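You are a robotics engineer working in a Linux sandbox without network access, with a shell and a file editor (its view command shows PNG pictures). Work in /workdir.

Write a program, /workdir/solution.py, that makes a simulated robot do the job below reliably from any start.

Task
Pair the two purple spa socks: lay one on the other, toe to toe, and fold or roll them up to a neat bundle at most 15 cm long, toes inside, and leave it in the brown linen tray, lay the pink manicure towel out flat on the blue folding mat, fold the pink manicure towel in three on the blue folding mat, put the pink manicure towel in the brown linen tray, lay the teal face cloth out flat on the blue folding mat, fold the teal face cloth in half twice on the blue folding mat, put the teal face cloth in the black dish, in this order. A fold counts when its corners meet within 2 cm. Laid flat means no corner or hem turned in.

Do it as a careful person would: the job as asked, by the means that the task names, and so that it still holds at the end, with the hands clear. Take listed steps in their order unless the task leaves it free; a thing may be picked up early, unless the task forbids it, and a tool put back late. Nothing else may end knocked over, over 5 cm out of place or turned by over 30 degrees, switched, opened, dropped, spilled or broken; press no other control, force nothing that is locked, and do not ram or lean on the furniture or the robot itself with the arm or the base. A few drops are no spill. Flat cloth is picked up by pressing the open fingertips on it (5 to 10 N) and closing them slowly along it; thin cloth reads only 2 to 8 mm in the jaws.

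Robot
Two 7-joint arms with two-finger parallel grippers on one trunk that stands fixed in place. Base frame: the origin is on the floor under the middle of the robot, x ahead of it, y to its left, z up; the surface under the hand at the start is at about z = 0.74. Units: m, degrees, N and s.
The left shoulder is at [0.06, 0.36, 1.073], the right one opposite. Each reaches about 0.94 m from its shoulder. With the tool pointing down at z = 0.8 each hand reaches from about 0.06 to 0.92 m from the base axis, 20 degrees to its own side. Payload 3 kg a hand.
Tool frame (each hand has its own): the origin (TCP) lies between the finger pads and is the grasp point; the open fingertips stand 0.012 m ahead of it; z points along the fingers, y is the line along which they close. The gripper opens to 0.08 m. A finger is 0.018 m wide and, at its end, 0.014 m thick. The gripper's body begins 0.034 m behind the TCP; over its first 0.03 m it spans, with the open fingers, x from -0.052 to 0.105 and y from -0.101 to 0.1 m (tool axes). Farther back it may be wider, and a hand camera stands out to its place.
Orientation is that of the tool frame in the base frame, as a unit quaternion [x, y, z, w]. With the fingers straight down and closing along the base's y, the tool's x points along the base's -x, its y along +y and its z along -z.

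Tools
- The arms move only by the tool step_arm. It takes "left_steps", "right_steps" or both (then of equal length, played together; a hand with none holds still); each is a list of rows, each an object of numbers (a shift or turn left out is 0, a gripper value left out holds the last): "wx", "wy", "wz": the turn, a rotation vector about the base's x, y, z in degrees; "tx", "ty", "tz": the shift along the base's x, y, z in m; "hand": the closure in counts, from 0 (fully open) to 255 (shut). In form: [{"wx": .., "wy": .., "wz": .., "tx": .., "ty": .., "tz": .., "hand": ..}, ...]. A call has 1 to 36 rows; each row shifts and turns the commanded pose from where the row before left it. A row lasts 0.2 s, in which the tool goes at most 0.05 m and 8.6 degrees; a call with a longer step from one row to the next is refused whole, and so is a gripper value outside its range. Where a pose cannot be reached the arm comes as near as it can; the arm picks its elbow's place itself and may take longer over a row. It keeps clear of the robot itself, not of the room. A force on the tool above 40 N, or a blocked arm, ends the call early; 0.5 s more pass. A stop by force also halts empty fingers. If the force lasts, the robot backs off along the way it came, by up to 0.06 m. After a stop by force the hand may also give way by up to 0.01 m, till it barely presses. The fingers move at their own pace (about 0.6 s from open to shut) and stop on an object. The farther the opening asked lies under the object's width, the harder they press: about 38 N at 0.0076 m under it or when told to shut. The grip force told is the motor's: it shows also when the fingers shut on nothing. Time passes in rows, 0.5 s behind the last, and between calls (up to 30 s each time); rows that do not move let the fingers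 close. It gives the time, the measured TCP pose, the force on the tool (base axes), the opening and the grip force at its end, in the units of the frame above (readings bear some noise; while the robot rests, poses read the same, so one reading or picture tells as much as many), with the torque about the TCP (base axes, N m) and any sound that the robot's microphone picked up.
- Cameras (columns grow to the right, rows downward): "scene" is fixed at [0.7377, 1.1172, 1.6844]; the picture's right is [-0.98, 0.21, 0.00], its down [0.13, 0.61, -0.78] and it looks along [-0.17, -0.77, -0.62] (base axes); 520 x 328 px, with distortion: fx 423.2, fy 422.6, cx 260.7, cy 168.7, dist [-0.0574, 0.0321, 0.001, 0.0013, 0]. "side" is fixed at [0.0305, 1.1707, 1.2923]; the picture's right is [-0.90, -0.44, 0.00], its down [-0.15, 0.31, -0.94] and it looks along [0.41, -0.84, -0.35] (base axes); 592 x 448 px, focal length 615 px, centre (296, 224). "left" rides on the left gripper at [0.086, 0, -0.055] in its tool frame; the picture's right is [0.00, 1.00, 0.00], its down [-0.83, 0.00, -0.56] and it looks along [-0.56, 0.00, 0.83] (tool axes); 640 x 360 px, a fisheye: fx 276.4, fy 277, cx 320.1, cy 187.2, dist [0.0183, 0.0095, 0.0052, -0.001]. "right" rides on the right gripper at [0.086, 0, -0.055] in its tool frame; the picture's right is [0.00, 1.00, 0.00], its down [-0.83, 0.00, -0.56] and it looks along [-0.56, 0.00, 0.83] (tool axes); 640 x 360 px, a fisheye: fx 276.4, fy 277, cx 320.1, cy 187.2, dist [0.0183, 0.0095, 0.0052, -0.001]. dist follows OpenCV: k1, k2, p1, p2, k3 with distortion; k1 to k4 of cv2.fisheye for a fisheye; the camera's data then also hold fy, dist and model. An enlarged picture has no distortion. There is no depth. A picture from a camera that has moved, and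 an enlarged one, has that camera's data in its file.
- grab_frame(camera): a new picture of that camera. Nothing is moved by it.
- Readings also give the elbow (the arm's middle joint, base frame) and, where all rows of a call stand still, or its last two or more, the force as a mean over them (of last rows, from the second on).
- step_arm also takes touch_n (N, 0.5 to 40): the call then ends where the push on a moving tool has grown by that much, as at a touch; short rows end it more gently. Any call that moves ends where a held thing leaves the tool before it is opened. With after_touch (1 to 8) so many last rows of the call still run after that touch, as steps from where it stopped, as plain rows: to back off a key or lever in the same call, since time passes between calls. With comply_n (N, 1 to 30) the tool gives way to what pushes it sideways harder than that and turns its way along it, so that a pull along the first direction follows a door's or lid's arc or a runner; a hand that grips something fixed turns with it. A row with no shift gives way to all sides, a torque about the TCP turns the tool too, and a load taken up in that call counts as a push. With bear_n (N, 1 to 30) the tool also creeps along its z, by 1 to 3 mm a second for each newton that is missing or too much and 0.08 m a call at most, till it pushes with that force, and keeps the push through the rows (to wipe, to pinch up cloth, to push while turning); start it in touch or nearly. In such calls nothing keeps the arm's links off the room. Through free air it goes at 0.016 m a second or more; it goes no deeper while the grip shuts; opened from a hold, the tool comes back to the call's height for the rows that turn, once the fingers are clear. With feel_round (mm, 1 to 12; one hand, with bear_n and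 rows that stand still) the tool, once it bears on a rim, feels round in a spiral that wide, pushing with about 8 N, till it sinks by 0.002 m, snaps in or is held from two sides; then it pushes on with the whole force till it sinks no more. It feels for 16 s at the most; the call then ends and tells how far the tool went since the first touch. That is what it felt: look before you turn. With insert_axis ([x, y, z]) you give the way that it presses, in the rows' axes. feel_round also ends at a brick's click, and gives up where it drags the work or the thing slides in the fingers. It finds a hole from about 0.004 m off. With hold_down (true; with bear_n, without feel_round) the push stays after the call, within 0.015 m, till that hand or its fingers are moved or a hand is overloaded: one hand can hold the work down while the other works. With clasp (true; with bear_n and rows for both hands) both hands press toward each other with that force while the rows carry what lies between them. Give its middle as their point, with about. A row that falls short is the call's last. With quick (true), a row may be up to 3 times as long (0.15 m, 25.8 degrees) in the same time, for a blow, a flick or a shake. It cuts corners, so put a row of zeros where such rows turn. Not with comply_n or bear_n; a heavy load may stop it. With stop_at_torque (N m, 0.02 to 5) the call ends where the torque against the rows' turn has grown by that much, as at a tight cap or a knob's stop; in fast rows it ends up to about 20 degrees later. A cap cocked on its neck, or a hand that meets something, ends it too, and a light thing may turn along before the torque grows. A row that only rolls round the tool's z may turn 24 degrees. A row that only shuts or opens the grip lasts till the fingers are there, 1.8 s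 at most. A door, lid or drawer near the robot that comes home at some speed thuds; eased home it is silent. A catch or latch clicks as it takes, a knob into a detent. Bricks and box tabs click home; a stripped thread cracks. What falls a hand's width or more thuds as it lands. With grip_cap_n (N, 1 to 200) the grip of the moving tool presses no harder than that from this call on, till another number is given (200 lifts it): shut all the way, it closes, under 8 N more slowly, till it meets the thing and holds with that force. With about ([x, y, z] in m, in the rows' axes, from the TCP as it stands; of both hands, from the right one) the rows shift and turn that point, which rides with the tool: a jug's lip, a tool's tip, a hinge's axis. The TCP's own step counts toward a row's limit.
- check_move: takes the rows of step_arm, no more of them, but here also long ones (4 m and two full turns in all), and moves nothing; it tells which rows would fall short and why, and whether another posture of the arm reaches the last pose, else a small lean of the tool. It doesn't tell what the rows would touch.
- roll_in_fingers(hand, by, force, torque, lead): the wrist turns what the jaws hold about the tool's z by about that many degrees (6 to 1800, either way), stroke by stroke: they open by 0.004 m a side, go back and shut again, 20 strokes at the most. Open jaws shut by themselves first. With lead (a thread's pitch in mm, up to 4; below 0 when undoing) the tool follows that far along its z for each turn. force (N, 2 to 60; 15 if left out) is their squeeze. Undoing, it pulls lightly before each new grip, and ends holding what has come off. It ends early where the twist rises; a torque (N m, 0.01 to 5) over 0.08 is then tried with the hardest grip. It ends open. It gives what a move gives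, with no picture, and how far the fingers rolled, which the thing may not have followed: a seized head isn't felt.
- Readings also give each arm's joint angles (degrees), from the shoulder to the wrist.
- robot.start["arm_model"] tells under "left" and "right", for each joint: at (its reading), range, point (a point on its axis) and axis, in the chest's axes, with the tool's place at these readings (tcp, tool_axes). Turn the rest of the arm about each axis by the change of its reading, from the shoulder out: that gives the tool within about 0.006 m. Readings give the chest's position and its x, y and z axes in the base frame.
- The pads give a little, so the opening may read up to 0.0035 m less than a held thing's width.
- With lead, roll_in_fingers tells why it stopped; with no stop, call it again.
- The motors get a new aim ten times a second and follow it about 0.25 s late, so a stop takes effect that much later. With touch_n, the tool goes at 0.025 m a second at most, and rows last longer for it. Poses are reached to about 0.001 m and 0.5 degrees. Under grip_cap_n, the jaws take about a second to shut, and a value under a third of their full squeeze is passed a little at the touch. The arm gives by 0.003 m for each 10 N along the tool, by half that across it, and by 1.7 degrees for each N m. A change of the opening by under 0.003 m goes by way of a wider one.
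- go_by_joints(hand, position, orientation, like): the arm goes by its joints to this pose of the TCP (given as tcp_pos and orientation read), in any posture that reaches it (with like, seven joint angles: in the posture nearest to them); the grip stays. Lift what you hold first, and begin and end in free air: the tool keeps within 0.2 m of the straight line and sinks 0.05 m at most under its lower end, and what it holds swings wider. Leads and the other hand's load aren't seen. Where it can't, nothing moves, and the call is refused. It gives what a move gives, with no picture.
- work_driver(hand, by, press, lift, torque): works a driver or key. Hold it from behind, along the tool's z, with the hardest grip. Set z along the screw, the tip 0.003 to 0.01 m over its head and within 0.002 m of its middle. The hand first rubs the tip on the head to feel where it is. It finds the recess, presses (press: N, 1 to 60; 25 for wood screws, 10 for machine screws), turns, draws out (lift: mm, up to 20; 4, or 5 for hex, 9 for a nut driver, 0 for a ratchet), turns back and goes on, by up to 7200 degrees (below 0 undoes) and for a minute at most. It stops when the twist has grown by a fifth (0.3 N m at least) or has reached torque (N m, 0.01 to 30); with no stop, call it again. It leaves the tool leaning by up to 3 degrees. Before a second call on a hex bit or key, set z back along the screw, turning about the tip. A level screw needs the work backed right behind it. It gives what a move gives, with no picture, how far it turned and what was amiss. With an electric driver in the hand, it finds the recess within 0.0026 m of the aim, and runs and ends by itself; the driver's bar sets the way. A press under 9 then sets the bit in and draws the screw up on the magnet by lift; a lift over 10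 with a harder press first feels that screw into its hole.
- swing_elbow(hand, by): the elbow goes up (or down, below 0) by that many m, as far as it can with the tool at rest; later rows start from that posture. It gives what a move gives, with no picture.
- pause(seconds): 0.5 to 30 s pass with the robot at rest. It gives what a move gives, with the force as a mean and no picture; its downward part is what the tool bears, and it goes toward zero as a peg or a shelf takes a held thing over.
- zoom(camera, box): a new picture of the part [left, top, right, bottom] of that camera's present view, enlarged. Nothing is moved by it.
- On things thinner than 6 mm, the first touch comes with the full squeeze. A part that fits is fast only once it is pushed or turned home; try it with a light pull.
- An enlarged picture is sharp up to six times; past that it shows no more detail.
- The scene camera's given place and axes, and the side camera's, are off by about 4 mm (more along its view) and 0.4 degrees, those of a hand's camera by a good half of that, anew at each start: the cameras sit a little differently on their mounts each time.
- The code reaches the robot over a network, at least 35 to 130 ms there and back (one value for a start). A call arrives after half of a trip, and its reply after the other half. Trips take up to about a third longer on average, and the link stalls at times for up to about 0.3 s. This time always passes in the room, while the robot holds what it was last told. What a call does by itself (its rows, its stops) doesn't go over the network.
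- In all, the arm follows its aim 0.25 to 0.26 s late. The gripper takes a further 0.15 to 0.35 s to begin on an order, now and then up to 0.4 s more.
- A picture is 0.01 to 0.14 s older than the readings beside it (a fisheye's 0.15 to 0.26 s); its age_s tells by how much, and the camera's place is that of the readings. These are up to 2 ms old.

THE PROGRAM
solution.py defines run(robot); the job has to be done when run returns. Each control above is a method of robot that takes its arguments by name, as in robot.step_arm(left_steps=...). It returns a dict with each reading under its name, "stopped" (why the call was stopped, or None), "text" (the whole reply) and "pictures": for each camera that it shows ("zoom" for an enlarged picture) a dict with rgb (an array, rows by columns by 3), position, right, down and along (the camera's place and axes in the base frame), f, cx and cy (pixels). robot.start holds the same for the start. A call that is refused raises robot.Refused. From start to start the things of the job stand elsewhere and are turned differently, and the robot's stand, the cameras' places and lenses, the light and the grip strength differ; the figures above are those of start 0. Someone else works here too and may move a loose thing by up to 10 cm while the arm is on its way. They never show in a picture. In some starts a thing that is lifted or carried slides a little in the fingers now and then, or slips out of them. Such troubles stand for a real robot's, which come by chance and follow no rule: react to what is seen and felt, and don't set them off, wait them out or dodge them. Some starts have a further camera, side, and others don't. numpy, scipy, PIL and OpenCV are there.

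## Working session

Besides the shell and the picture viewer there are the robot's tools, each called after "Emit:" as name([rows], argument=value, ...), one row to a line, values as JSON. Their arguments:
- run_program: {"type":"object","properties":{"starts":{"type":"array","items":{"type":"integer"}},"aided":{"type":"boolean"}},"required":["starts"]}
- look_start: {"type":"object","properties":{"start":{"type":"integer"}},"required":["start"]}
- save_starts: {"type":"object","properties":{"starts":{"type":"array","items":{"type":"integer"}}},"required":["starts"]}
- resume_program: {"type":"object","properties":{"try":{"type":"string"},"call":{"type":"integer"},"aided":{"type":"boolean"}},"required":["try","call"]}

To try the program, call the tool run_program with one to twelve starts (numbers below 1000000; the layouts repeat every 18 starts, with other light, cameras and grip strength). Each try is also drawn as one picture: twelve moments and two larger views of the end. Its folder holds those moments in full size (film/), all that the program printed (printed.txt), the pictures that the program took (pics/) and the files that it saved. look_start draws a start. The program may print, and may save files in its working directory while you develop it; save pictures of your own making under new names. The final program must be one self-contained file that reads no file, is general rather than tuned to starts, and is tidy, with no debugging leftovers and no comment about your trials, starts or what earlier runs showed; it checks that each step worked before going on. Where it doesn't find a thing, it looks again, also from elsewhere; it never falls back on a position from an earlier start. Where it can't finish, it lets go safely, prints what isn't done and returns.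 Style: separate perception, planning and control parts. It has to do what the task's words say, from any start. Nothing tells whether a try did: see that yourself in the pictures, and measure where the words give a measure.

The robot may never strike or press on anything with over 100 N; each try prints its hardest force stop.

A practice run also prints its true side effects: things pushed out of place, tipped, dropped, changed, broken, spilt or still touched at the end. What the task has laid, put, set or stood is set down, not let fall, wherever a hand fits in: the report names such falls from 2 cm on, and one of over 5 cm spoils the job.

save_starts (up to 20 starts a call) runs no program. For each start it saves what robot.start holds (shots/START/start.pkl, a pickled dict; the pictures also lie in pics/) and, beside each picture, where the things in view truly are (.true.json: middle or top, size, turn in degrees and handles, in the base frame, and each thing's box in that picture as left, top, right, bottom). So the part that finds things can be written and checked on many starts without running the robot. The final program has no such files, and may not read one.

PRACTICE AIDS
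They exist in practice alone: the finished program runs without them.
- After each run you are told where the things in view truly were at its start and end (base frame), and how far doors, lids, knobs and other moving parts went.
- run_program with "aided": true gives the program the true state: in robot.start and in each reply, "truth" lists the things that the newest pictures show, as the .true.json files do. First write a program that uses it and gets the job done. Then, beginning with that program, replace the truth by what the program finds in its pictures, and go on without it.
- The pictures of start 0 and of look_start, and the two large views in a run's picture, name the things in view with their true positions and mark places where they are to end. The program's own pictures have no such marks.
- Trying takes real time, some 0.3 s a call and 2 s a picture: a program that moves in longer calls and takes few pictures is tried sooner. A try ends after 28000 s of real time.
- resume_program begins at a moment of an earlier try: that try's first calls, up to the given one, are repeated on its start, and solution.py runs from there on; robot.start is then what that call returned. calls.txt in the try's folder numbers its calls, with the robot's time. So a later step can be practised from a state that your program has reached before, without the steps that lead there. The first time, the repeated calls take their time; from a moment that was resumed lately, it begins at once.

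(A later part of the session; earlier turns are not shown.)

```bash
cd /workdir/dev && cat p4_job.py; cat r12.py
```

```text
# ======================================================================== the job

LONGEST_BUNDLE = 0.148


class Task:
    """What the steps of the job share: the arms, the eyes and taking hold of cloth."""

    def __init__(self, arms, eyes, thing):
        self.arms, self.eyes, self.thing = arms, eyes, thing
        self.chance = np.random.default_rng(0)
        self.cloths = []
        self.found_moved = False

    def watch(self, stereo=True):
        self.cloths = self.eyes.watch(self.thing, stereo)
        return self.cloths[0]

    def take(self, grips, poses, force=7.0, thinnest=0.0):
        """Pinch at these grips, unless the cloth was moved meanwhile; True if every hand has a hold."""
        hands = list(poses)
        if not self.arms.travel(hover(poses), opening={hand: grips[hand].opening for hand in hands}, settle=1):
            return False
        points = np.vstack([cloth.surface for cloth in self.cloths])
        shift = self.eyes.shift_of(hands[0], self.thing, points)
        self.found_moved = shift.any() and not self.found_moved
        if self.found_moved:
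            self.eyes.expect(self.thing, points[:, :2] + shift, 0.07)
            return False
        if (self.arms.move(poses) and self.arms.pinch(grips, force)
                and all(self.arms.opening(hand) > thinnest for hand in hands)):
            return True
        self.arms.let_go(hands, max(grip.opening for grip in grips.values()))
        return False

    def take_one(self, hand, grip, turn=0.0, **options):
        return self.take({hand: grip}, {hand: grip.pose_for(hand, turn)}, **options)

    def choose_pair(self, first, second, onward=lambda hand, grip, pose: []):
        """The grips and poses with which both arms get to two grips and on from there, or None."""
        for grips, poses in pair_options(first, second):
            route = self.arms.route(hover(poses))
            if self.arms.can_follow({hand: route[hand] + [poses[hand]] + onward(hand, grips[hand], poses[hand])
                                     for hand in HANDS}):
                return grips, poses
        note("no option", first.point, second.point)  # DEV
        return None

    def container_shift(self, hand, container, shape):
        """How far the container under a hand has been moved since it was seen."""
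        return self.eyes.shift_of(hand, container, np.c_[shape.points, np.full(len(shape.points), container.z)])


class SockTask(Task):
    """Pairs the socks where they lie, folds them up and puts the bundle in the tray."""

    HAND = "left"

    def steps(self):
        for _ in range(3):
            yield "pair the two purple spa socks"
            pair = self.pair_up()
            yield "fold the socks up to a bundle"
            if self.fold_toes_in(pair) and self.fold_up(pair):
                yield "put the bundle in the brown linen tray"
                if self.stow(-pair.leg):
                    return
            self.eyes.locate(SOCKS)
        raise Unfinished("the socks did not stay in a bundle")

    def pair_up(self):
        """Move one sock onto the other, first its cuff and then its toe; returns the lower sock."""
        base = None
        for _ in range(12):
            tag("pairing")  # DEV
            self.watch()
            shapes = [cloth.shape for cloth in self.cloths]
            socks = [sock for sock in map(fit_sock, shapes) if sock]
            note("socks", [(round(c.shape.area, 4), round(c.level(50), 4)) for c in self.cloths], len(socks))  # DEV
            if len(socks) == 2 and socks[0].lies_like(socks[1]):
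                top, base = sorted(socks, key=lambda sock: sock.heel @ socks[0].heel_side)
                self.move_end(top.cuff, top.leg, top.toe, base.cuff + base.leg * 0.008, base.leg, base, 0.045)
                continue
            if base is None or not covers(shapes, base):
                base = socks[0] if socks else None
            loose = part_beside(shapes, base) if base else None
            note("loose", loose and loose.area)  # DEV
            if base and len(shapes) == 1 and (loose is None or loose.area < 0.12 * base.shape.area):
                return base
            if loose is not None and len(shapes) == 1:
                toe, foot = loose_end(loose, base.cuff)
                if abs(dist(toe, base.cuff) - dist(base.toe, base.cuff)) < 0.06 and dist(toe, base.toe) > 0.05:
                    self.move_end(toe, foot if foot @ base.foot > 0.5 else base.foot, base.cuff, base.toe, base.foot, base, 0.052)
                    continue
            self.lay_out(loose or shapes[-1], base)
            self.eyes.locate(SOCKS)
        raise Unfinished("the socks could not be laid on one another")

    def move_end(self, tip, outward, anchor, goal, goal_outward, base, opening):
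        """Lay one end of the upper sock on that of the lower one."""
        grip, turn = Grip.at_edge(tip, outward, TABLE_Z + LAYER, opening), turn_between(outward, goal_outward)
        if self.take_one(self.HAND, grip, turn):
            start = self.arms.pose(self.HAND)
            end = Pose(at(goal - goal_outward * dist(tip, grip.point), TABLE_Z + FINGERTIP + 0.011), start.yaw + turn)
            if self.arms.carry({self.HAND: sock_swing(self.HAND, start, end, anchor, base.heel_side)}, 0.16):
                self.arms.smooth_off([self.HAND], goal_outward, opening + 0.005)

    def lay_out(self, shape, base):
        """Pick a sock up by an end and lay it stretched out beside the other one."""
        sock, mat = fit_sock(shape), self.eyes.mat
        tip, outward = (sock.toe, sock.foot) if sock else loose_end(shape, base.heel if base else shape.middle)
        hand = "left" if tip[1] > mat.centre[1] - mat.length / 2 else "right"
        end, way, foot = sock_lane(hand, mat, base, [cloth.shape for cloth in self.cloths if cloth.shape is not shape])
        if sock and base and sock.bend != base.bend:
            foot = -foot
        cloth = min(self.cloths, key=lambda c: np.linalg.norm(c.shape.outline - tip, axis=1).min())
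        grip = Grip.at_edge(tip, outward, max(cloth.height_near(tip - outward * 0.03), TABLE_Z + LAYER), 0.055)
        turn = turn_between(outward, foot)
        note("lay out", tip, outward, end, way, turn)  # DEV
        if self.take_one(hand, grip, turn):
            start = self.arms.pose(hand)
            path = [Pose(stop, start.yaw + turn) for stop in trail(end, way, 0.30, TABLE_Z)]
            path = [within_reach(hand, pose) for pose in [start.at_height(1.05)] + path]
            if self.arms.carry({hand: path[:2]}, 0.2, settle=3) and self.arms.carry({hand: path[2:]}, 0.15):
                self.arms.slip_off([hand], way)
            self.eyes.expect(SOCKS, [end, end - way * 0.35], 0.2)

    def fold_over(self, grip, target, way, top, thinnest):
        """Pinch one end of the pair and fold it over to a target, where that end points that way."""
        turn = turn_between(grip.outward, -way)
        if self.take_one(self.HAND, grip, turn, thinnest=thinnest):
            start = self.arms.pose(self.HAND)
            end = Pose(at(target, top + FINGERTIP + 0.004), start.yaw + turn)
            if self.arms.carry({self.HAND: fold_arc(self.HAND, start, end)}, 0.14):
                self.arms.sweep_off([self.HAND], way)

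    def span_along(self, pair):
        """From where to where the socks reach along the leg, counted from the heel."""
        run = (np.vstack([cloth.surface for cloth in self.cloths])[:, :2] - pair.heel) @ pair.leg
        return np.percentile(run, [0.1, 99.9])

    def fold_toes_in(self, pair):
        """Fold both feet over the heels onto the legs."""
        for _ in range(3):
            grip = Grip.at_edge(pair.toe, pair.foot, TABLE_Z + 2 * LAYER, 0.062)
            self.fold_over(grip, pair.heel + pair.leg * (dist(grip.point, pair.heel) - 0.03), pair.leg, TABLE_Z + 0.01, 0.0)
            tag("half")  # DEV
            shape = self.watch().shape
            note("half", shape.length, shape.width, self.span_along(pair))  # DEV
            if len(self.cloths) == 1 and shape.length < 0.26 and shape.width < 0.14:
                return True
            pair = fit_sock(shape)
            if pair is None or len(self.cloths) > 1:
                break
        return False

    def fold_up(self, pair):
        """Fold the heels over onto the cuffs, which covers the toes."""
        for thinnest in (0.0062, 0.0062, 0.0, 0.0):
            low, high = self.span_along(pair)
            middle = self.cloths[0].shape.middle
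            heel = middle - pair.leg * ((middle - pair.heel) @ pair.leg)
            grip = Grip.at_edge(heel + pair.leg * low, -pair.leg, TABLE_Z + 0.015, 0.065)
            target = heel + pair.leg * (high - V.get("cuffs", 0.035))
            self.fold_over(grip, target, pair.leg, max(self.cloths[0].height_near(target), TABLE_Z + 0.012) + 0.012, thinnest)
            tag("bundle")  # DEV
            self.watch()
            if self.is_bundle():
                return True
            if self.cloths[0].shape.length < 0.19:
                break
        return False

    def is_bundle(self):
        cloth = self.cloths[0]
        note("bundle", len(self.cloths), cloth.shape.length, cloth.shape.width, cloth.shape.diameter, cloth.level(50), cloth.level(95))  # DEV
        return len(self.cloths) == 1 and cloth.shape.length <= LONGEST_BUNDLE

    def stow(self, spine):
        """Carry the bundle, whose last fold faces the way spine, into the tray."""
        for _ in range(6):
            tray = self.eyes.locate(TRAY)
            note("clearance", tray.clearance(self.cloths[0].surface[:, :2]))  # DEV
            if tray.clearance(self.cloths[0].surface[:, :2]) > 0:
                return True
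            spine = turned(spine, self.carry_bundle(tray, spine))
            tag("moved")  # DEV
            self.watch()
            if not self.is_bundle():
                break
        return False

    def carry_bundle(self, tray, spine):
        """Bring the bundle to the tray, or to the mat if no hand reaches both; returns by how much it was turned."""
        arms, cloth = self.arms, self.cloths[0]
        grip = bundle_grip(cloth, spine)
        hand, goal, to_tray = bundle_route(grip, tray, self.eyes.mat)
        turn = wrap(heading(tray.axis) - heading(spine), 0, 90)
        if not self.take_one(hand, grip, thinnest=0.0075):
            return 0.0
        start = arms.pose(hand).at_height(TRAVEL_Z + 0.02)
        place = goal + turned(start.xy - cloth.shape.centre, turn) * V.get("lead", 0.6)
        above = Pose(at(place, start.position[2]), start.yaw + turn)
        self.eyes.expect(SOCKS, [place, start.xy], 0.13)
        if arms.carry({hand: [within_reach(hand, start.towards(above, share)) for share in (0, 0.5, 1)]}, 0.16, settle=1):
            spy("scene", arms.position(hand) - [0, 0, 0.04], 0.13, "carried")  # DEV
            if to_tray:
                place = place + self.container_shift(hand, TRAY, tray)
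            self.eyes.expect(SOCKS, [place], 0.13)
            if arms.carry({hand: within_reach(hand, above.moved_to(place, FLOOR_Z + FINGERTIP + 0.014), 8.0)}, 0.08):
                note("down", arms.push(hand), goal)  # DEV
                arms.let_go([hand], 0.07)
        return turn


class LinenTask(Task):
    """Lays a cloth out flat on the mat, folds it and puts it in a container."""

    def __init__(self, arms, eyes, thing, folds, container):
        super().__init__(arms, eyes, thing)
        self.folds, self.container = folds, container

    def steps(self):
        for _ in range(3):
            yield "lay the %s out flat" % self.thing.name
            outline = self.lay_flat()
            yield "fold the " + self.thing.name
            for fold in self.folds:
                outline = outline and self.fold(outline, fold)
            if outline:
                yield "put the %s in the %s" % (self.thing.name, self.container.name)
                if self.stow(outline):
                    return
        raise Unfinished("the %s did not stay folded" % self.thing.name)

    def lay_flat(self):
        """Work on the cloth till it lies flat and square on the mat; returns its outline."""
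        linen, mat = self.thing, self.eyes.mat
        place, laid_way, shares = place_on_mat(mat, linen), None, []
        for _ in range(18):
            cloth = self.watch()
            outline = fit_outline(cloth.shape)
            shares.append(cloth.shape.area / (linen.length * linen.width))
            square = cloth.shape.side_towards(mat.axis)[0] @ mat.axis > 0.95 and (
                linen.length == linen.width or abs(cloth.shape.axis @ mat.axis) > 0.9)
            if is_flat(cloth, outline, linen) and square:
                note("off place", outline.middle - place, mat.clearance(outline.corners))  # DEV
                if mat.clearance(outline.corners) > 0.002:
                    return outline
                way = mat.side_towards(place - outline.middle - 0.6 * mat.axis * ((place - outline.middle) @ mat.axis))[0]
                if self.stroke(outline, way, (place - outline.middle) @ way):
                    continue
            elif shares[-1] > 0.86 and outline.stray < 0.03 and laid_way is not None:
                way, laid_way = -laid_way, None
                if self.stroke(outline, way, 0.035):
                    continue
            stuck = len(shares) > 3 and shares[-1] < 0.8 and max(shares[-3:]) < shares[-4] + 0.03
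            laid_way = self.open_up(cloth, place, stuck and len(shares) % 2 == 0)
        raise Unfinished("the %s would not lie flat" % linen.name)

    def open_up(self, cloth, place, afresh):
        """Spread the cloth by a hem if one shows, or else unfurl it; returns the way it was spread."""
        corners = find_corners(cloth)
        hems = [hem for hem in rate_hems(cloth.shape, corners, self.thing)
                if hem[0] > 0.04 and max(hem[1].point[0], hem[2].point[0]) < 0.76]
        folded = cloth.shape.area < 0.55 * self.thing.length * self.thing.width and fit_outline(cloth.shape).stray < 0.012
        for _, a, b in sorted(hems, key=lambda hem: -hem[0] * self.chance.uniform(0.8, 1.2))[:0 if afresh or folded else 3]:
            across = perp(unit(b.point - a.point))
            outward = -across * np.sign(across @ (cloth.shape.middle - a.point))
            choice = self.choose_pair(*(corner_grip(cloth, corner, outward, 0.055) for corner in (a, b)))
            if choice:
                tag("spread")  # DEV
                return self.spread(*choice, place) if self.take(*choice) else None
        tag("unfurled")  # DEV
        if folded or not corners or (afresh and self.chance.random() < 0.5):
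            top = cloth.height_near(cloth.shape.middle, 0.02)
            outward = direction(self.chance.uniform(0, 360))
            tag("plucked")  # DEV
            self.unfurl(Grip(cloth.true_place(cloth.shape.middle, top) - outward * 0.02, outward, top, 0.045), place, V.get("pluck", 2.5))
        else:
            corner = max(corners, key=lambda c: c.likeness + 0.2 * (c.angle < 110) + 0.2 * self.chance.random()
                         - 4 * max(0, c.point[0] - 0.74))
            grip = corner_grip(cloth, corner, -corner.inward, 0.06)
            self.unfurl(replace(grip, point=grip.point + corner.inward * self.chance.uniform(0.012, 0.025)), place, 7.0)
        return None

    def unfurl(self, grip, place, force):
        """Lift the cloth by one point so that it falls open, and trail it across the mat."""
        hand = "left" if grip.point[1] > -0.1 or (grip.point[0] < 0.6 and grip.point[1] > -0.2) else "right"
        way, hang = -SIDE[hand] * Y, self.thing.diagonal - 0.06
        turn = turn_between(grip.outward, way) + self.chance.uniform(-30, 30)
        if self.take_one(hand, grip, turn, force=force):
            start = self.arms.pose(hand)
            stops = trail(place + way * min(hang / 2 - 0.02, 0.16), way, hang, MAT_Z)
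            path = [within_reach(hand, pose) for pose in [start.at_height(1.02)] + [Pose(stop, start.yaw + turn) for stop in stops]]
            self.eyes.expect(self.thing, self.eyes.mat.box, 0.03)
            if self.arms.carry({hand: path[:2]}, 0.24, settle=1) and self.arms.carry({hand: path[2:]}, 0.2):
                self.arms.slip_off([hand], way)

    def spread(self, grips, poses, place):
        """Lift the hem that both hands hold, stretch it and lay the cloth down behind it."""
        arms, yaw = self.arms, poses["left"].yaw
        side = np.sign(perp(direction(yaw)) @ grips["left"].outward)
        middle = at(0.15 * (poses["left"].xy + poses["right"].xy) + 0.7 * (place + X * 0.04), 0.94)
        yaw += np.clip(-90 - yaw, -30, 30)
        self.eyes.expect(self.thing, self.eyes.mat.box, 0.03)
        if not arms.carry(by_hand([hover({hand: arms.pose(hand) for hand in HANDS}), hand_pair(middle, arms.span() - 0.004, yaw)]), 0.24):
            return None
        arms.pull_taut(self.thing.length - 0.005)
        options = list(laying_options(self.thing, place, middle, yaw, arms.span(), side, grips["left"].opening))
        way, swing, laying = next((option for option in options if arms.can_follow(by_hand(option[1] + option[2]))), options[-1])
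        note("laying", round(arms.span(), 3), round(yaw), way.round())  # DEV
        if not (arms.carry(by_hand(swing), 0.24, settle=1) and arms.carry(by_hand(laying), 0.16)):
            return None
        arms.slip_off(HANDS, way)
        return way

    def stroke(self, outline, way, by):
        """Press on the hem that faces that way and draw it outward, which smooths the cloth and moves it."""
        a, b, c, d = outline.facing(way)
        outward, inset = unit(a + b - c - d), unit(b - a) * 0.03
        pull = at(outward * by, 0)
        choice = self.choose_pair(*(Grip(point - outward * 0.05, outward, MAT_Z + LAYER, 0.02) for point in (a + inset, b - inset)),
                                  onward=lambda hand, grip, pose: [pose.shifted(pull)])
        if not choice or not self.arms.travel(hover(choice[1]), opening=dict.fromkeys(HANDS, 0.02)):
            return False
        tag("stroked")  # DEV
        if self.arms.move(choice[1]) and self.arms.press(HANDS, 3.0):
            self.arms.move({hand: self.arms.pose(hand).shifted(pull) for hand in HANDS}, 0.04, bear_n=3.0)
        self.arms.lift(HANDS)
        self.eyes.expect(self.thing, outline.corners + pull[:2])
        return True

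    def fold(self, outline, fold):
        """Make one fold; returns the new outline, or None if the fold went wrong."""
        for _ in range(4):
            wanted = fold.sides_after(outline)
            self.turn_flap(outline, fold)
            tag("fold")  # DEV
            before, outline = outline, fit_outline(self.watch().shape)
            sides = Outline(outline.facing(fold.way), 0).sides
            note("fold", (sides - wanted).round(4), "stray %.4f" % outline.stray, "top %.4f %.4f" % (self.cloths[0].level(50), self.cloths[0].level(97)))  # DEV
            if outline.stray < 0.02 and np.abs(sides - wanted).max() < V.get("tol", 0.03):
                return outline
            if outline.stray > before.stray + 0.012 or abs(outline.sides.sum() - before.sides.sum()) > 0.04:
                break
        return None

    def turn_flap(self, outline, fold):
        cloth, moves = self.cloths[0], dict(fold.moves(outline))

        def arc(hand, grip, start):
            top = max(cloth.height_near(moves[grip]) - 0.002, grip.height) + fold.layers * LAYER
            lean = outward_lean(start.yaw, dist(*moves.values())) if fold.hands == 2 else 0.0
            return fold_arc(hand, start, Pose(at(moves[grip], top + FINGERTIP + 0.006), start.yaw + fold.skew, lean))

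        if fold.hands == 2:
            choice = self.choose_pair(*moves, onward=arc)
        else:
            hand, (grip,) = nearer_hand(outline.middle), moves
            choice = {hand: grip}, {hand: grip.pose_for(hand)}
        if choice and self.take(*choice, thinnest=0.0032 * fold.layers):
            grips = choice[0]
            if self.arms.carry({hand: arc(hand, grip, self.arms.pose(hand)) for hand, grip in grips.items()}, 0.12):
                self.arms.sweep_off(list(grips), -next(iter(grips.values())).outward)

    def stow(self, outline):
        """Bring the folded cloth into its container; True if it lies there still folded."""
        folded = np.sort(outline.sides)
        for _ in range(5):
            container = self.eyes.locate(self.container)
            note("clearance", container.clearance(outline.corners))  # DEV
            if container.clearance(outline.corners) > 0:
                return True
            (self.tow_in if self.container is TRAY else self.lift_in)(outline, container)
            tag("stowed")  # DEV
            outline = fit_outline(self.watch().shape)
            note("stowed", (np.sort(outline.sides) - folded).round(4), "stray %.4f" % outline.stray)  # DEV
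            spy("scene", at(outline.middle, 0.76), 0.17, "stowed_s")  # DEV
            if outline.stray > 0.025 or np.abs(np.sort(outline.sides) - folded).max() > V.get("tol", 0.03):
                break
        return False

    def tow_in(self, outline, tray):
        """Tow the towel by one end over the rim into the half of the tray that is still free."""
        hand, shape = "right", self.cloths[0].shape
        way, goal = towel_place(tray)
        inside = tray.clearance(outline.middle) > 0
        lead = shape.axis * np.sign(shape.axis @ (goal - outline.middle if inside else X + way))
        way = way * np.sign(way @ lead) if inside else way
        a, b, c, d = outline.facing(lead)
        grip = Grip.at_edge((a + b) / 2, unit(a + b - c - d), MAT_Z + 0.022, 0.06)
        turn = turn_between(grip.outward, way)
        if not self.take_one(hand, grip, turn, thinnest=0.007):
            return
        start, height = self.arms.pose(hand), MAT_Z + FINGERTIP + 0.075
        end = goal + way * (shape.length / 2 - dist(grip.point, (a + b) / 2) + V.get("tow", 0.0))
        rim = goal - way * 0.16 + X * 0.02
        first = start.moved_to(start.xy - grip.outward * 0.025, height)
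        if not inside:
            if not self.arms.carry({hand: [first] + towing_path(first, grip.outward, [rim], height)}, 0.1, settle=1):
                return
            shift = self.container_shift(hand, TRAY, tray)
            spy("scene", self.arms.position(hand) - [0, -0.08, 0.04], 0.2, "carried")  # DEV
            end, goal, first = end + shift, goal + shift, self.arms.pose(hand)
        last = Pose(at(end, FLOOR_Z + FINGERTIP + 0.034), start.yaw + turn)
        self.eyes.expect(self.thing, [goal], 0.17)
        if self.arms.carry({hand: [first, last.moved_to(end - way * 0.05, height), last]}, 0.1):
            self.arms.slip_off([hand], way, 0.012, 0.05)

    def lift_in(self, outline, dish):
        self.carry_quarter(outline, dish.centre, dish, V["carry"])


def carry_quarter(self,outline,goal,dish,style):
    arms=self.arms; hand='right'; mid=outline.middle
    a,b,c,d=outline.facing(X)   # a: far,-y ; b: far,+y ; c: near,+y ; d: near,-y
    ax=heading(dish.axis) if dish is not None else heading(b-a)
    top=MAT_Z+0.022
    if style.startswith('mid'):
        out={'midx':unit(c+d-a-b),'midy':unit(a+d-b-c),'midd':unit(d-b)}[style]; ctr=mid+(unit(d-b)*0.015 if style=='midd' else 0)
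        g=Grip(ctr-out*0.04,out,top,0.08,0,False)
    elif style=='corner': g=Grip.at_edge(d-unit(d-b)*0.012,unit(d-b),top,0.06,8)
    elif style=='spine': g=Grip.at_edge((a+b)/2,unit(a+b-c-d),top,0.06,3)
    elif style=='side': g=Grip.at_edge((a+d)/2,unit(a+d-b-c),top,0.06,8)
    turn=wrap(ax-heading(b-a),0,90)
    if style in('spine','side') and dish is not None: turn=wrap(ax-heading(g.outward),turn_between(g.outward,goal-mid),90)
    note('CARRY',style,round(turn))
    if not self.take_one(hand,g,turn,thinnest=0.0): return False
    S=arms.pose(hand); way=turned(g.outward,turn); floor=FLOOR_Z+FINGERTIP
    self.eyes.expect(self.thing,[goal],0.15)
    if style.startswith('mid'):
        end=goal+turned(S.xy-mid,turn); z=0.85
        E=Pose(at(end,z),S.yaw+turn)
        if not arms.carry({hand:[S.at_height(z),within_reach(hand,E)]},0.12,settle=1): return False
        spy('scene',arms.position(hand)-[0,0,0.04],0.13,'carried')
        if dish is not None: self.container_shift(hand,DISH,dish)
        arms.carry({hand:within_reach(hand,E.at_height(S.position[2]+0.008),6)},0.06)
        arms._step({hand:[{}]*3},bear_n=2.5)
        arms.work_jaws({hand:0.08},{hand:[0,0,0.002]},6); arms.lift([hand]); return True
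    end=goal+turned(g.point-mid,turn)
    if style=='corner':
        hang=0.125; z=0.77+hang+0.04
        T=[within_reach(hand,Pose(p,S.yaw+turn)) for p in trail(end,way,hang,FLOOR_Z+0.008,0.0)]
        if not arms.carry({hand:[S.moved_to(S.xy-g.outward*hang*0.7,z),within_reach(hand,T[0].at_height(z))]},0.12,settle=1): return False
        spy('scene',arms.position(hand)-[0,0,0.06],0.13,'carried')
        if dish is not None: self.container_shift(hand,DISH,dish)
        T[-1]=T[-1].raised(-0.012)
        arms.carry({hand:T},0.08); arms.slip_off([hand],way,0.015,0.05); return True
    z=MAT_Z+FINGERTIP+0.06; F=S.moved_to(S.xy-g.outward*0.015,z)
    path=[F]+[Pose(at(F.xy+(end-way*0.05-F.xy)*k,z),S.yaw+turn*min(1,1.5*k)) for k in (0.33,0.66,1)]
    if not arms.carry({hand:[within_reach(hand,p,6) for p in path]},0.1,settle=1): return False
    spy('scene',arms.position(hand)-[0,0,0.03],0.13,'carried')
    if dish is not None: self.container_shift(hand,DISH,dish)
    arms.carry({hand:within_reach(hand,Pose(at(end,floor+0.026),S.yaw+turn),6)},0.08); arms.slip_off([hand],way,0.012,0.05); return True
LinenTask.carry_quarter=carry_quarter
STYLES=['midx','midy','midd','corner','spine','side']
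def face_trial(arms,eyes,k):
    t=LinenTask(arms,eyes,FACE_CLOTH,None,DISH); V['tol']=0.04
    for cycle in range(2):
        skew=(-4.0,0.0,-2.5)[(k+cycle)%3]; V['pluck']=(2.0,3.5)[k%2]
        o=t.lay_flat(); note('FLAT',skew)
        for f in (Fold(Y,1.0,0.0,1,2,skew),Fold(X,1.0,0.0,2,1)): o=o and t.fold(o,f)
        if not o: continue
        note('RESULT folded skew',skew,spread_of(_D['T'][0]))
        for j in range(3):
            style=STYLES[(k+cycle*3+j*2+(j==2))%6]; dish=eyes.locate(DISH) if j==2 else None
            way={'spine':X,'side':-Y}.get(style,Y if o.middle[1]<eyes.mat.centre[1] else -Y)
            goal=dish.centre if j==2 else o.middle+way*0.09
            before=spread_of(_D['T'][0]); ok=t.carry_quarter(o,goal,dish,style); tag(style)
            o=fit_outline(t.watch().shape); note('RESULT carry',style,'dish' if j==2 else 'mat',ok,before,spread_of(_D['T'][0]),o.sides.round(3),(o.middle-goal).round(3),dish and round(dish.clearance(o.corners),3))
            if spread_of(_D['T'][0])>0.07: break
        if arms.state['clock']>420: break
_w=Task.watch
def _watch(self,stereo=True):
    if self.arms.state['clock']>540: raise RuntimeError('time cap')
    return _w(self,stereo)
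Task.watch=_watch
def run(robot):
    arms=Arms(robot); eyes=Eyes(robot,arms); s=startno(); FACE=[1,3,5,7,9,13,15,17]
    try:
        eyes.find_mat()
        if s in FACE: face_trial(arms,eyes,FACE.index(s))
        else:
            V.update({0:dict(bundle='spine'),2:dict(bundle='across',direct=0),4:dict(bundle='spine',bite=0.015),12:dict(bundle='across')}[s])
            for t in (SockTask(arms,eyes,SOCKS),LinenTask(arms,eyes,TOWEL,TOWEL_FOLDS,TRAY)):
                try:
                    for n,step in enumerate(t.steps()):
                        note('STEP',step)
                        if n>=3 and arms.state['clock']>400: break
                except Unfinished as e: note('UNFINISHED',e)
    except Exception: note(traceback.format_exc())
    arms.withdraw()
```

```bash
cd /workdir/dev && sed -n 180,215p p1_perception.py; cat t11.py; cat vc.py; cat rows.py; cat mock2.py; cat mock.py
```

```text
def is_whole(shape, seen):
    """Whether a shape keeps off the edge of what the picture shows."""
    return not (shape.mask > cv2.erode(seen.astype(np.uint8), disc(2), borderValue=0)).any()


def on_table(grid, mat):
    """The cells of a grid that lie on the table with the mat."""
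    if mat is None:
        return np.ones(grid.shape, bool)
    offsets = grid.points(0)[..., :2] - mat.centre
    return (offsets[..., 0] > -mat.width / 2 - 0.022) & (np.abs(offsets[..., 1]) < TABLE_HALF_WIDTH)


def find_thing(picture, thing, mat):
    """The shapes of a thing in a wide picture, the likeliest first."""
    rgb, seen = rectify(picture, TABLE_MAP, thing.z)
    allowed = seen & on_table(TABLE_MAP, None if thing is MAT else mat)
    if not thing.rigid:
        return blobs(colour_mask(rgb, thing.colour) & allowed, TABLE_MAP, 0.003)
    found = []
    for darkest in (0.45, 0.55, 0.66) if thing.colour == "black" else (None,):
        for rough in blobs(colour_mask(rgb, thing.colour, darkest) & allowed, TABLE_MAP, 0.02):
            for shape in blobs(cv2.morphologyEx(rough.mask, cv2.MORPH_OPEN, disc(6)), TABLE_MAP, 0.02):
                misfit = max(abs(shape.length / thing.length - 1), abs(shape.width / thing.width - 1))
                if misfit < 0.2 and shape.area > 0.6 * shape.length * shape.width and is_whole(shape, seen):
                    found.append((misfit, shape))
    return [shape for _, shape in sorted(found, key=lambda pair: pair[0])]


def displacement(picture, thing, points, mat):
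    """How far a thing has moved from the points that it took up, by a picture that shows part of it."""
    grid, most = Grid(points.mean(0), 0.36, 0.003), 40
    rgb, seen = rectify(picture, grid, thing.z, wide_open=False)
    for other in THINGS:
        if other is not thing and not other.rigid:
import sys,glob,pickle,re,numpy as np,cv2
sys.path.insert(0,'/workdir'); import solution as S
from solution import *
from vc import items,crisp
np.set_printoptions(precision=3,suppress=True,linewidth=200)
def load(f,colour):
    p,m,h,z=pickle.load(open(f,'rb')); return S.see_cloths(p,S.Grid(m,np.array(h),0.001),z,colour)[0]
def follow(flat,cloth,corner,inward,mirror,guess,reach=0.06):
    """Where a corner of the flat cloth lies now, told by the pattern beside it."""
    grid=cloth.shape.grid; pattern=grain(cloth.rgb,cloth.shape.mask); old=grain(flat.rgb,flat.shape.mask)
    spot=corner+inward*0.036; n=21
    offsets=np.moveaxis(np.indices((2*n+1,)*2),0,-1)*grid.cell-n*grid.cell
    top=cloth.height_near(guess+mirror@(spot-corner),0.02); scale=(cloth.eye[2]-cloth.z)/(cloth.eye[2]-top)
    near=np.linalg.norm(grid.points(0)[n:-n,n:-n,:2]-guess-mirror@(spot-corner),axis=2)<reach
    best=(0,None)
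    for angle in range(-15,16,3):
        M=scale*np.c_[turned(mirror[:,0],angle),turned(mirror[:,1],angle)]
        cells=flat.shape.grid.to_cell(spot+offsets@np.linalg.inv(M).T).astype(np.float32)
        patch=cv2.remap(old,cells[...,0],cells[...,1],cv2.INTER_LINEAR)
        fits=cv2.matchTemplate(pattern,patch,cv2.TM_CCOEFF_NORMED)*near*(cv2.blur(cloth.shape.mask.astype(np.float32),(2*n,2*n))[n:-n,n:-n]>0.8)
        _,score,_,cell=cv2.minMaxLoc(fits)
        if score>best[0]: place=grid.to_world(np.add(cell,n)); best=(score,place+M@(corner-spot),angle,cloth.height_near(place,0.015))
    return cloth.true_place(best[1],best[3]),best[0],best[2],best[1]
def refl(way): return np.eye(2)-2*np.outer(way,way)
if __name__=='__main__':
  for s in (1,3,5,7,9,13,15,17):
    run='/workdir/runs/014_start%d'%s; it=items(run,'teal','.'); sk=re.findall(r'FLAT (\S+)',open(run+'/log.txt').read()); j=0
    for k in range(1,len(it)-1):
        if 'fold' in it[k][1] and 'fold' in it[k+1][1] and 'fold' not in it[k-1][1]:
            f,h,q=(load(it[i][0],'teal') for i in (k-1,k,k+1)); o=fit_outline(f.shape); a,b,c,d=o.facing(Y)  # a far,+y ; b near,+y ; c near,-y ; d far,-y
            ey=unit(a+b-c-d); ex=unit(a+d-b-c); B=np.array([-ex,-ey]); mm=lambda v:(B@v*1000).round().astype(int)
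            c2=follow(f,h,b,unit(d-b),refl(ey),c); c3=follow(f,h,a,unit(c-a),refl(ey),d); c4=follow(f,q,d,unit(b-d),refl(ex),c)
            oq=fit_outline(q.shape); pts=q.shape.outline; tip=pts[np.argmax(pts@(-ex*0.8-0.6*ey))]; tip=q.true_place(tip,q.level(30)-0.004)
            oh=fit_outline(h.shape)
            print(s,it[k][1],'skew',sk[j],'c2-c1',mm(c2[0]-c),'%.2f'%c2[1],'c3-c4',mm(c3[0]-d),'%.2f'%c3[1],'|| c4-c1',mm(c4[0]-c),'%.2f'%c4[1],c4[2],'tip',mm(tip-c),'top %.3f'%q.level(30),'yaw %.0f'%heading(ex)); j+=1
import sys,glob,pickle,re,numpy as np,cv2
sys.path.insert(0,'/workdir'); import solution as S
S.note=lambda *a:None
def items(run,colour,pat):
    ds=sorted(glob.glob(run+'/d*_%s.pkl'%colour)); out=[]; k=-1
    for l in open(run+'/log.txt'):
        if l.strip().endswith('cut off'): k+=1
        m=re.search(r'pic (\d+) %s_(\w+)'%colour,l)
        if m:
            k+=1
            if re.search(pat,m.group(2)): out.append((ds[k],m.group(1)+m.group(2)))
    return out
def crisp(im):
    g=im.astype(np.float32).mean(2); lo,hi=np.percentile(g,[30,99.5]); return np.uint8(np.clip((im.astype(np.float32)-lo*0.5)/(hi-lo*0.5)*200,0,255))
if __name__=='__main__':
    colour,pat,half,px,cols=sys.argv[2],sys.argv[3],float(sys.argv[4]),int(sys.argv[5]),int(sys.argv[6]); ims=[]
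    for run in sorted(sum((glob.glob('/workdir/runs/'+g) for g in sys.argv[1].split(',')),[]),key=lambda d:(d.split('_')[0],int(re.findall(r'start(\d+)',d)[0]))):
        for f,lab in items(run,colour,pat):
            p,m,h,z=pickle.load(open(f,'rb')); c=S.see_cloths(p,S.Grid(m,np.array(h),0.001),z,colour)
            if not c or c[0].shape.length>2*half: continue
            g=S.Grid(c[0].shape.centre,half,2*half/px); im=crisp(S.rectify(p[0],g,c[0].level(30))[0]); n=int(0.02/g.cell)
            cv2.line(im,(4,px-22),(4+n,px-22),(255,255,0),2); cv2.putText(im,re.findall(r'start(\d+)',run)[0]+' '+lab,(3,px-5),0,0.45,(255,255,0),1); ims.append(im)
    ims+=[ims[0]*0]*(-len(ims)%cols); a=np.vstack([np.hstack(ims[i:i+cols]) for i in range(0,len(ims),cols)]); cv2.imwrite('/workdir/v/a.png',a[...,::-1]); print(a.shape)
import sys,glob,cv2,numpy as np,os,re
# usage: rows.py size runglob tagregex [maxcols]
size=int(sys.argv[1]); rows=[]; mc=int(sys.argv[4]) if len(sys.argv)>4 else 1900//size
for d in sorted(sum((glob.glob('/workdir/runs/'+g) for g in sys.argv[2].split(',')),[]),key=lambda d:(d.split('_')[0],int(re.findall(r'start(\d+)',d)[0]))):
    ims=[]
    for f in sorted(glob.glob(d+'/m*.png')):
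        if not re.search(sys.argv[3],os.path.basename(f)): continue
        im=cv2.imread(f); k=min(size/im.shape[1],size*0.76/im.shape[0]); im=cv2.resize(im,None,fx=k,fy=k,interpolation=cv2.INTER_AREA)
        o=np.zeros((int(size*0.76)+1,size,3),np.uint8); o[:im.shape[0],:im.shape[1]]=im
        lab=re.findall(r'start(\d+)',d)[0]+' '+os.path.basename(f)[1:-4].lstrip('0')
        cv2.putText(o,lab,(3,o.shape[0]-5),0,0.42,(0,0,0),3); cv2.putText(o,lab,(3,o.shape[0]-5),0,0.42,(0,255,255),1); ims.append(o)
    if ims: rows.append(ims)
out=[]; cur=[]
for ims in rows:
    if cur and len(cur)+len(ims)>mc: out.append(cur); cur=[]
    cur+=ims
    while len(cur)>mc: out.append(cur[:mc]); cur=cur[mc:]
out.append(cur); n=max(map(len,out))
a=np.vstack([np.hstack(r+[r[0]*0]*(n-len(r))) for r in out]); cv2.imwrite('/workdir/v/a.png',a); print(a.shape)
"""Planar renderer: exercises Eyes for real on an orthophoto of a start."""
import sys,os,pickle,glob,numpy as np,shutil,cv2
from scipy.spatial.transform import Rotation as R
src=open('/workdir/dev/mock.py').read().split("n=int(sys.argv[1])")[0]; exec(src)
n=int(sys.argv[1]); d='/tmp/mock_start%d'%n; shutil.rmtree(d,ignore_errors=True); os.makedirs(d); os.chdir(d)
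sys.path.insert(0,'/workdir'); import solution as S
SV=pickle.load(open('/workdir/runs/009_start%d/d001_survey.pkl'%n,'rb'))
G=S.Grid((0.63,0),np.array([0.5,0.9]),0.0015); O=np.full(G.shape+(3,),150,np.uint8); best=np.full(G.shape,9.)
for p in SV:
    rgb,seen=S.rectify(p,G,0.75); dd=np.linalg.norm(G.points(0.75)-p['position'],axis=2); m=seen&(dd<best); O[m]=rgb[m]; best[m]=dd[m]
class F2(Fake):
    def cam(s,h):
        r=R.from_quat(s.s[h+'_orientation']); a=r.apply(S.CAMERA_AXES_IN_TOOL)
        return dict(s.start['pictures'][h],position=np.array(s.s[h+'_tcp_pos'])+r.apply(S.CAMERA_IN_TOOL),right=a[0],down=a[1],along=a[2])
    def rays(s,c,u,v):
        x,y=(u-c['cx'])/c['f'],(v-c['cy'])/c.get('fy',c['f'])
        if c.get('model')=='fisheye':
            t=np.hypot(x,y)+1e-9; th=t/(1+0.02*t*t); x,y,z=x/t*np.sin(th),y/t*np.sin(th),np.cos(th)
        else: z=1+0*x
        return x[...,None]*c['right']+y[...,None]*c['down']+z[...,None]*c['along']
    def render(s,c,H,W):
        v,u=np.indices((H,W)).astype(float); r=s.rays(c,u,v); k=(0.745-c['position'][2])/np.minimum(r[...,2],-1e-3)
        q=G.to_cell(c['position'][:2]+r[...,:2]*k[...,None]).astype(np.float32)
        return dict(c,rgb=cv2.remap(O,q[...,0],q[...,1],cv2.INTER_LINEAR,borderValue=(150,150,150)))
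    def grab_frame(s,camera):
        return {'pictures':{camera:s.render(s.cam(camera),360,640) if camera in S.HANDS else s.start['pictures'][camera]}}
    def zoom(s,camera,box):
        assert box[2]>box[0] and box[3]>box[1],box
        if camera not in S.HANDS: return Fake.zoom(s,camera,box)
        c=s.cam(camera); u,v=np.meshgrid(np.linspace(box[0],box[2],5),np.linspace(box[1],box[3],5)); r=s.rays(c,u,v); x,y=r@c['right']/(r@c['along']),r@c['down']/(r@c['along'])
        f=640/max(np.ptp(x),np.ptp(y)); z=dict(position=c['position'],along=c['along'],right=c['right'],down=c['down'],f=f,cx=320-f*(x.max()+x.min())/2,cy=320-f*(y.max()+y.min())/2)
        return {'pictures':{'zoom':s.render(z,640,640)}}
_st=Fake.step_arm
def st(s,**k):
    if s.s['clock']>float(sys.argv[2]): raise RuntimeError('mock end')
    return _st(s,**k)
F2.step_arm=st; S.Arms.elbow_lean=lambda *a:0; S._D['T']=[np.zeros((4,3))]
r=F2(n)
try:
    if len(sys.argv)>3:
        arms=S.Arms(r); eyes=S.Eyes(r,arms); eyes.find_mat()
        for t in (S.TRAY,S.DISH):
            sh=eyes.locate(t); print(t.name,sh.centre,sh.length,sh.width); print(S.Task(arms,eyes,S.SOCKS).container_shift('right',t,sh))
    else: S.run(r)
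except RuntimeError: pass
print(open('log.txt').read()); print('calls',r.calls)
"""Dry run of solution.py with a kinematic stand-in; looks replay stored pictures."""
import sys,os,pickle,glob,numpy as np,shutil
from scipy.spatial.transform import Rotation as R
class Fake:
    class Refused(Exception): pass
    def __init__(s,n):
        s.start=pickle.load(open('/workdir/shots/%d/start.pkl'%(n%18),'rb')); s.s={k:v for k,v in s.start.items() if k!='pictures'}; s.calls=0
    def step_arm(s,**k):
        s.calls+=1
        for h in ('left','right'):
            rows=k.get(h+'_steps') or []; assert len(rows)<=36
            for r in rows:
                t=np.array([r.get(a,0) for a in ('tx','ty','tz')]); w=np.array([r.get(a,0) for a in ('wx','wy','wz')])
                assert np.linalg.norm(t)<=0.0501 and np.linalg.norm(w)<=8.6,(t,w)
                s.s[h+'_tcp_pos']=list(s.s[h+'_tcp_pos']+t); s.s[h+'_orientation']=list((R.from_rotvec(w,degrees=True)*R.from_quat(s.s[h+'_orientation'])).as_quat())
                if 'hand' in r: s.s[h+'_opening']=max(0.009,0.08*(1-r['hand']/255))
            if rows: s.s[h+'_wrist_force']=[0,0,k.get('bear_n',0)]; s.s[h+'_grip_force']=30; n=len(rows)
        s.s['clock']+=n*0.2+0.5
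        return dict(s.s,stopped=None,text='',pictures={})
    def check_move(s,**k):
        assert all(len(v)<=36 for v in k.values()),[len(v) for v in k.values()]
        return {'text':'every row is in reach'}
    def swing_elbow(s,**k): return dict(s.s)
    def grab_frame(s,camera): return {'pictures':{camera:s.start['pictures'][camera]}}
    def zoom(s,camera,box): return {'pictures':{'zoom':s.start['pictures'][camera]}}
n=int(sys.argv[1]); d='/tmp/mock_start%d'%n; shutil.rmtree(d,ignore_errors=True); os.makedirs(d); os.chdir(d)
sys.path.insert(0,'/workdir'); import solution as S
Q={}
for a in sys.argv[2:]:
    for f in sorted(glob.glob('/workdir/runs/%s/d*.pkl'%a)):
        c=f.rsplit('_',1)[1][:-4]
        if c in S.COLOURS: Q.setdefault(c,[]).append(f)
SV=pickle.load(open('/workdir/runs/009_start%d/d001_survey.pkl'%(n%18 if n%18<12 else 0),'rb'))
def locate(self,thing):
    self.mat=S.find_thing(SV[0],S.MAT,None)[0]
    return [x for p in (SV[1],SV[3],SV[2]) for x in S.find_thing(p,thing,self.mat)][0]
def watch(self,thing,stereo=True):
    self._look_at(self.mat.centre,np.array([0.2,0.2]),0.745); colour=thing.colour
    f=Q[colour].pop(0) if len(Q[colour])>1 else Q[colour][0]; S.note('  <',f[-24:])
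    p,m,h,z=pickle.load(open(f,'rb')); S._D['T']=[np.zeros((4,3))]; return S.see_cloths(p,S.Grid(m,np.array(h),0.001),z,colour)
S.Eyes.locate=locate; S.Eyes.watch=watch; S.Eyes.shift_of=lambda *a:np.zeros(2); S.Arms.elbow_lean=lambda *a:0
r=Fake(n); S.run(r); print(open('log.txt').read()); print('calls',r.calls)
```

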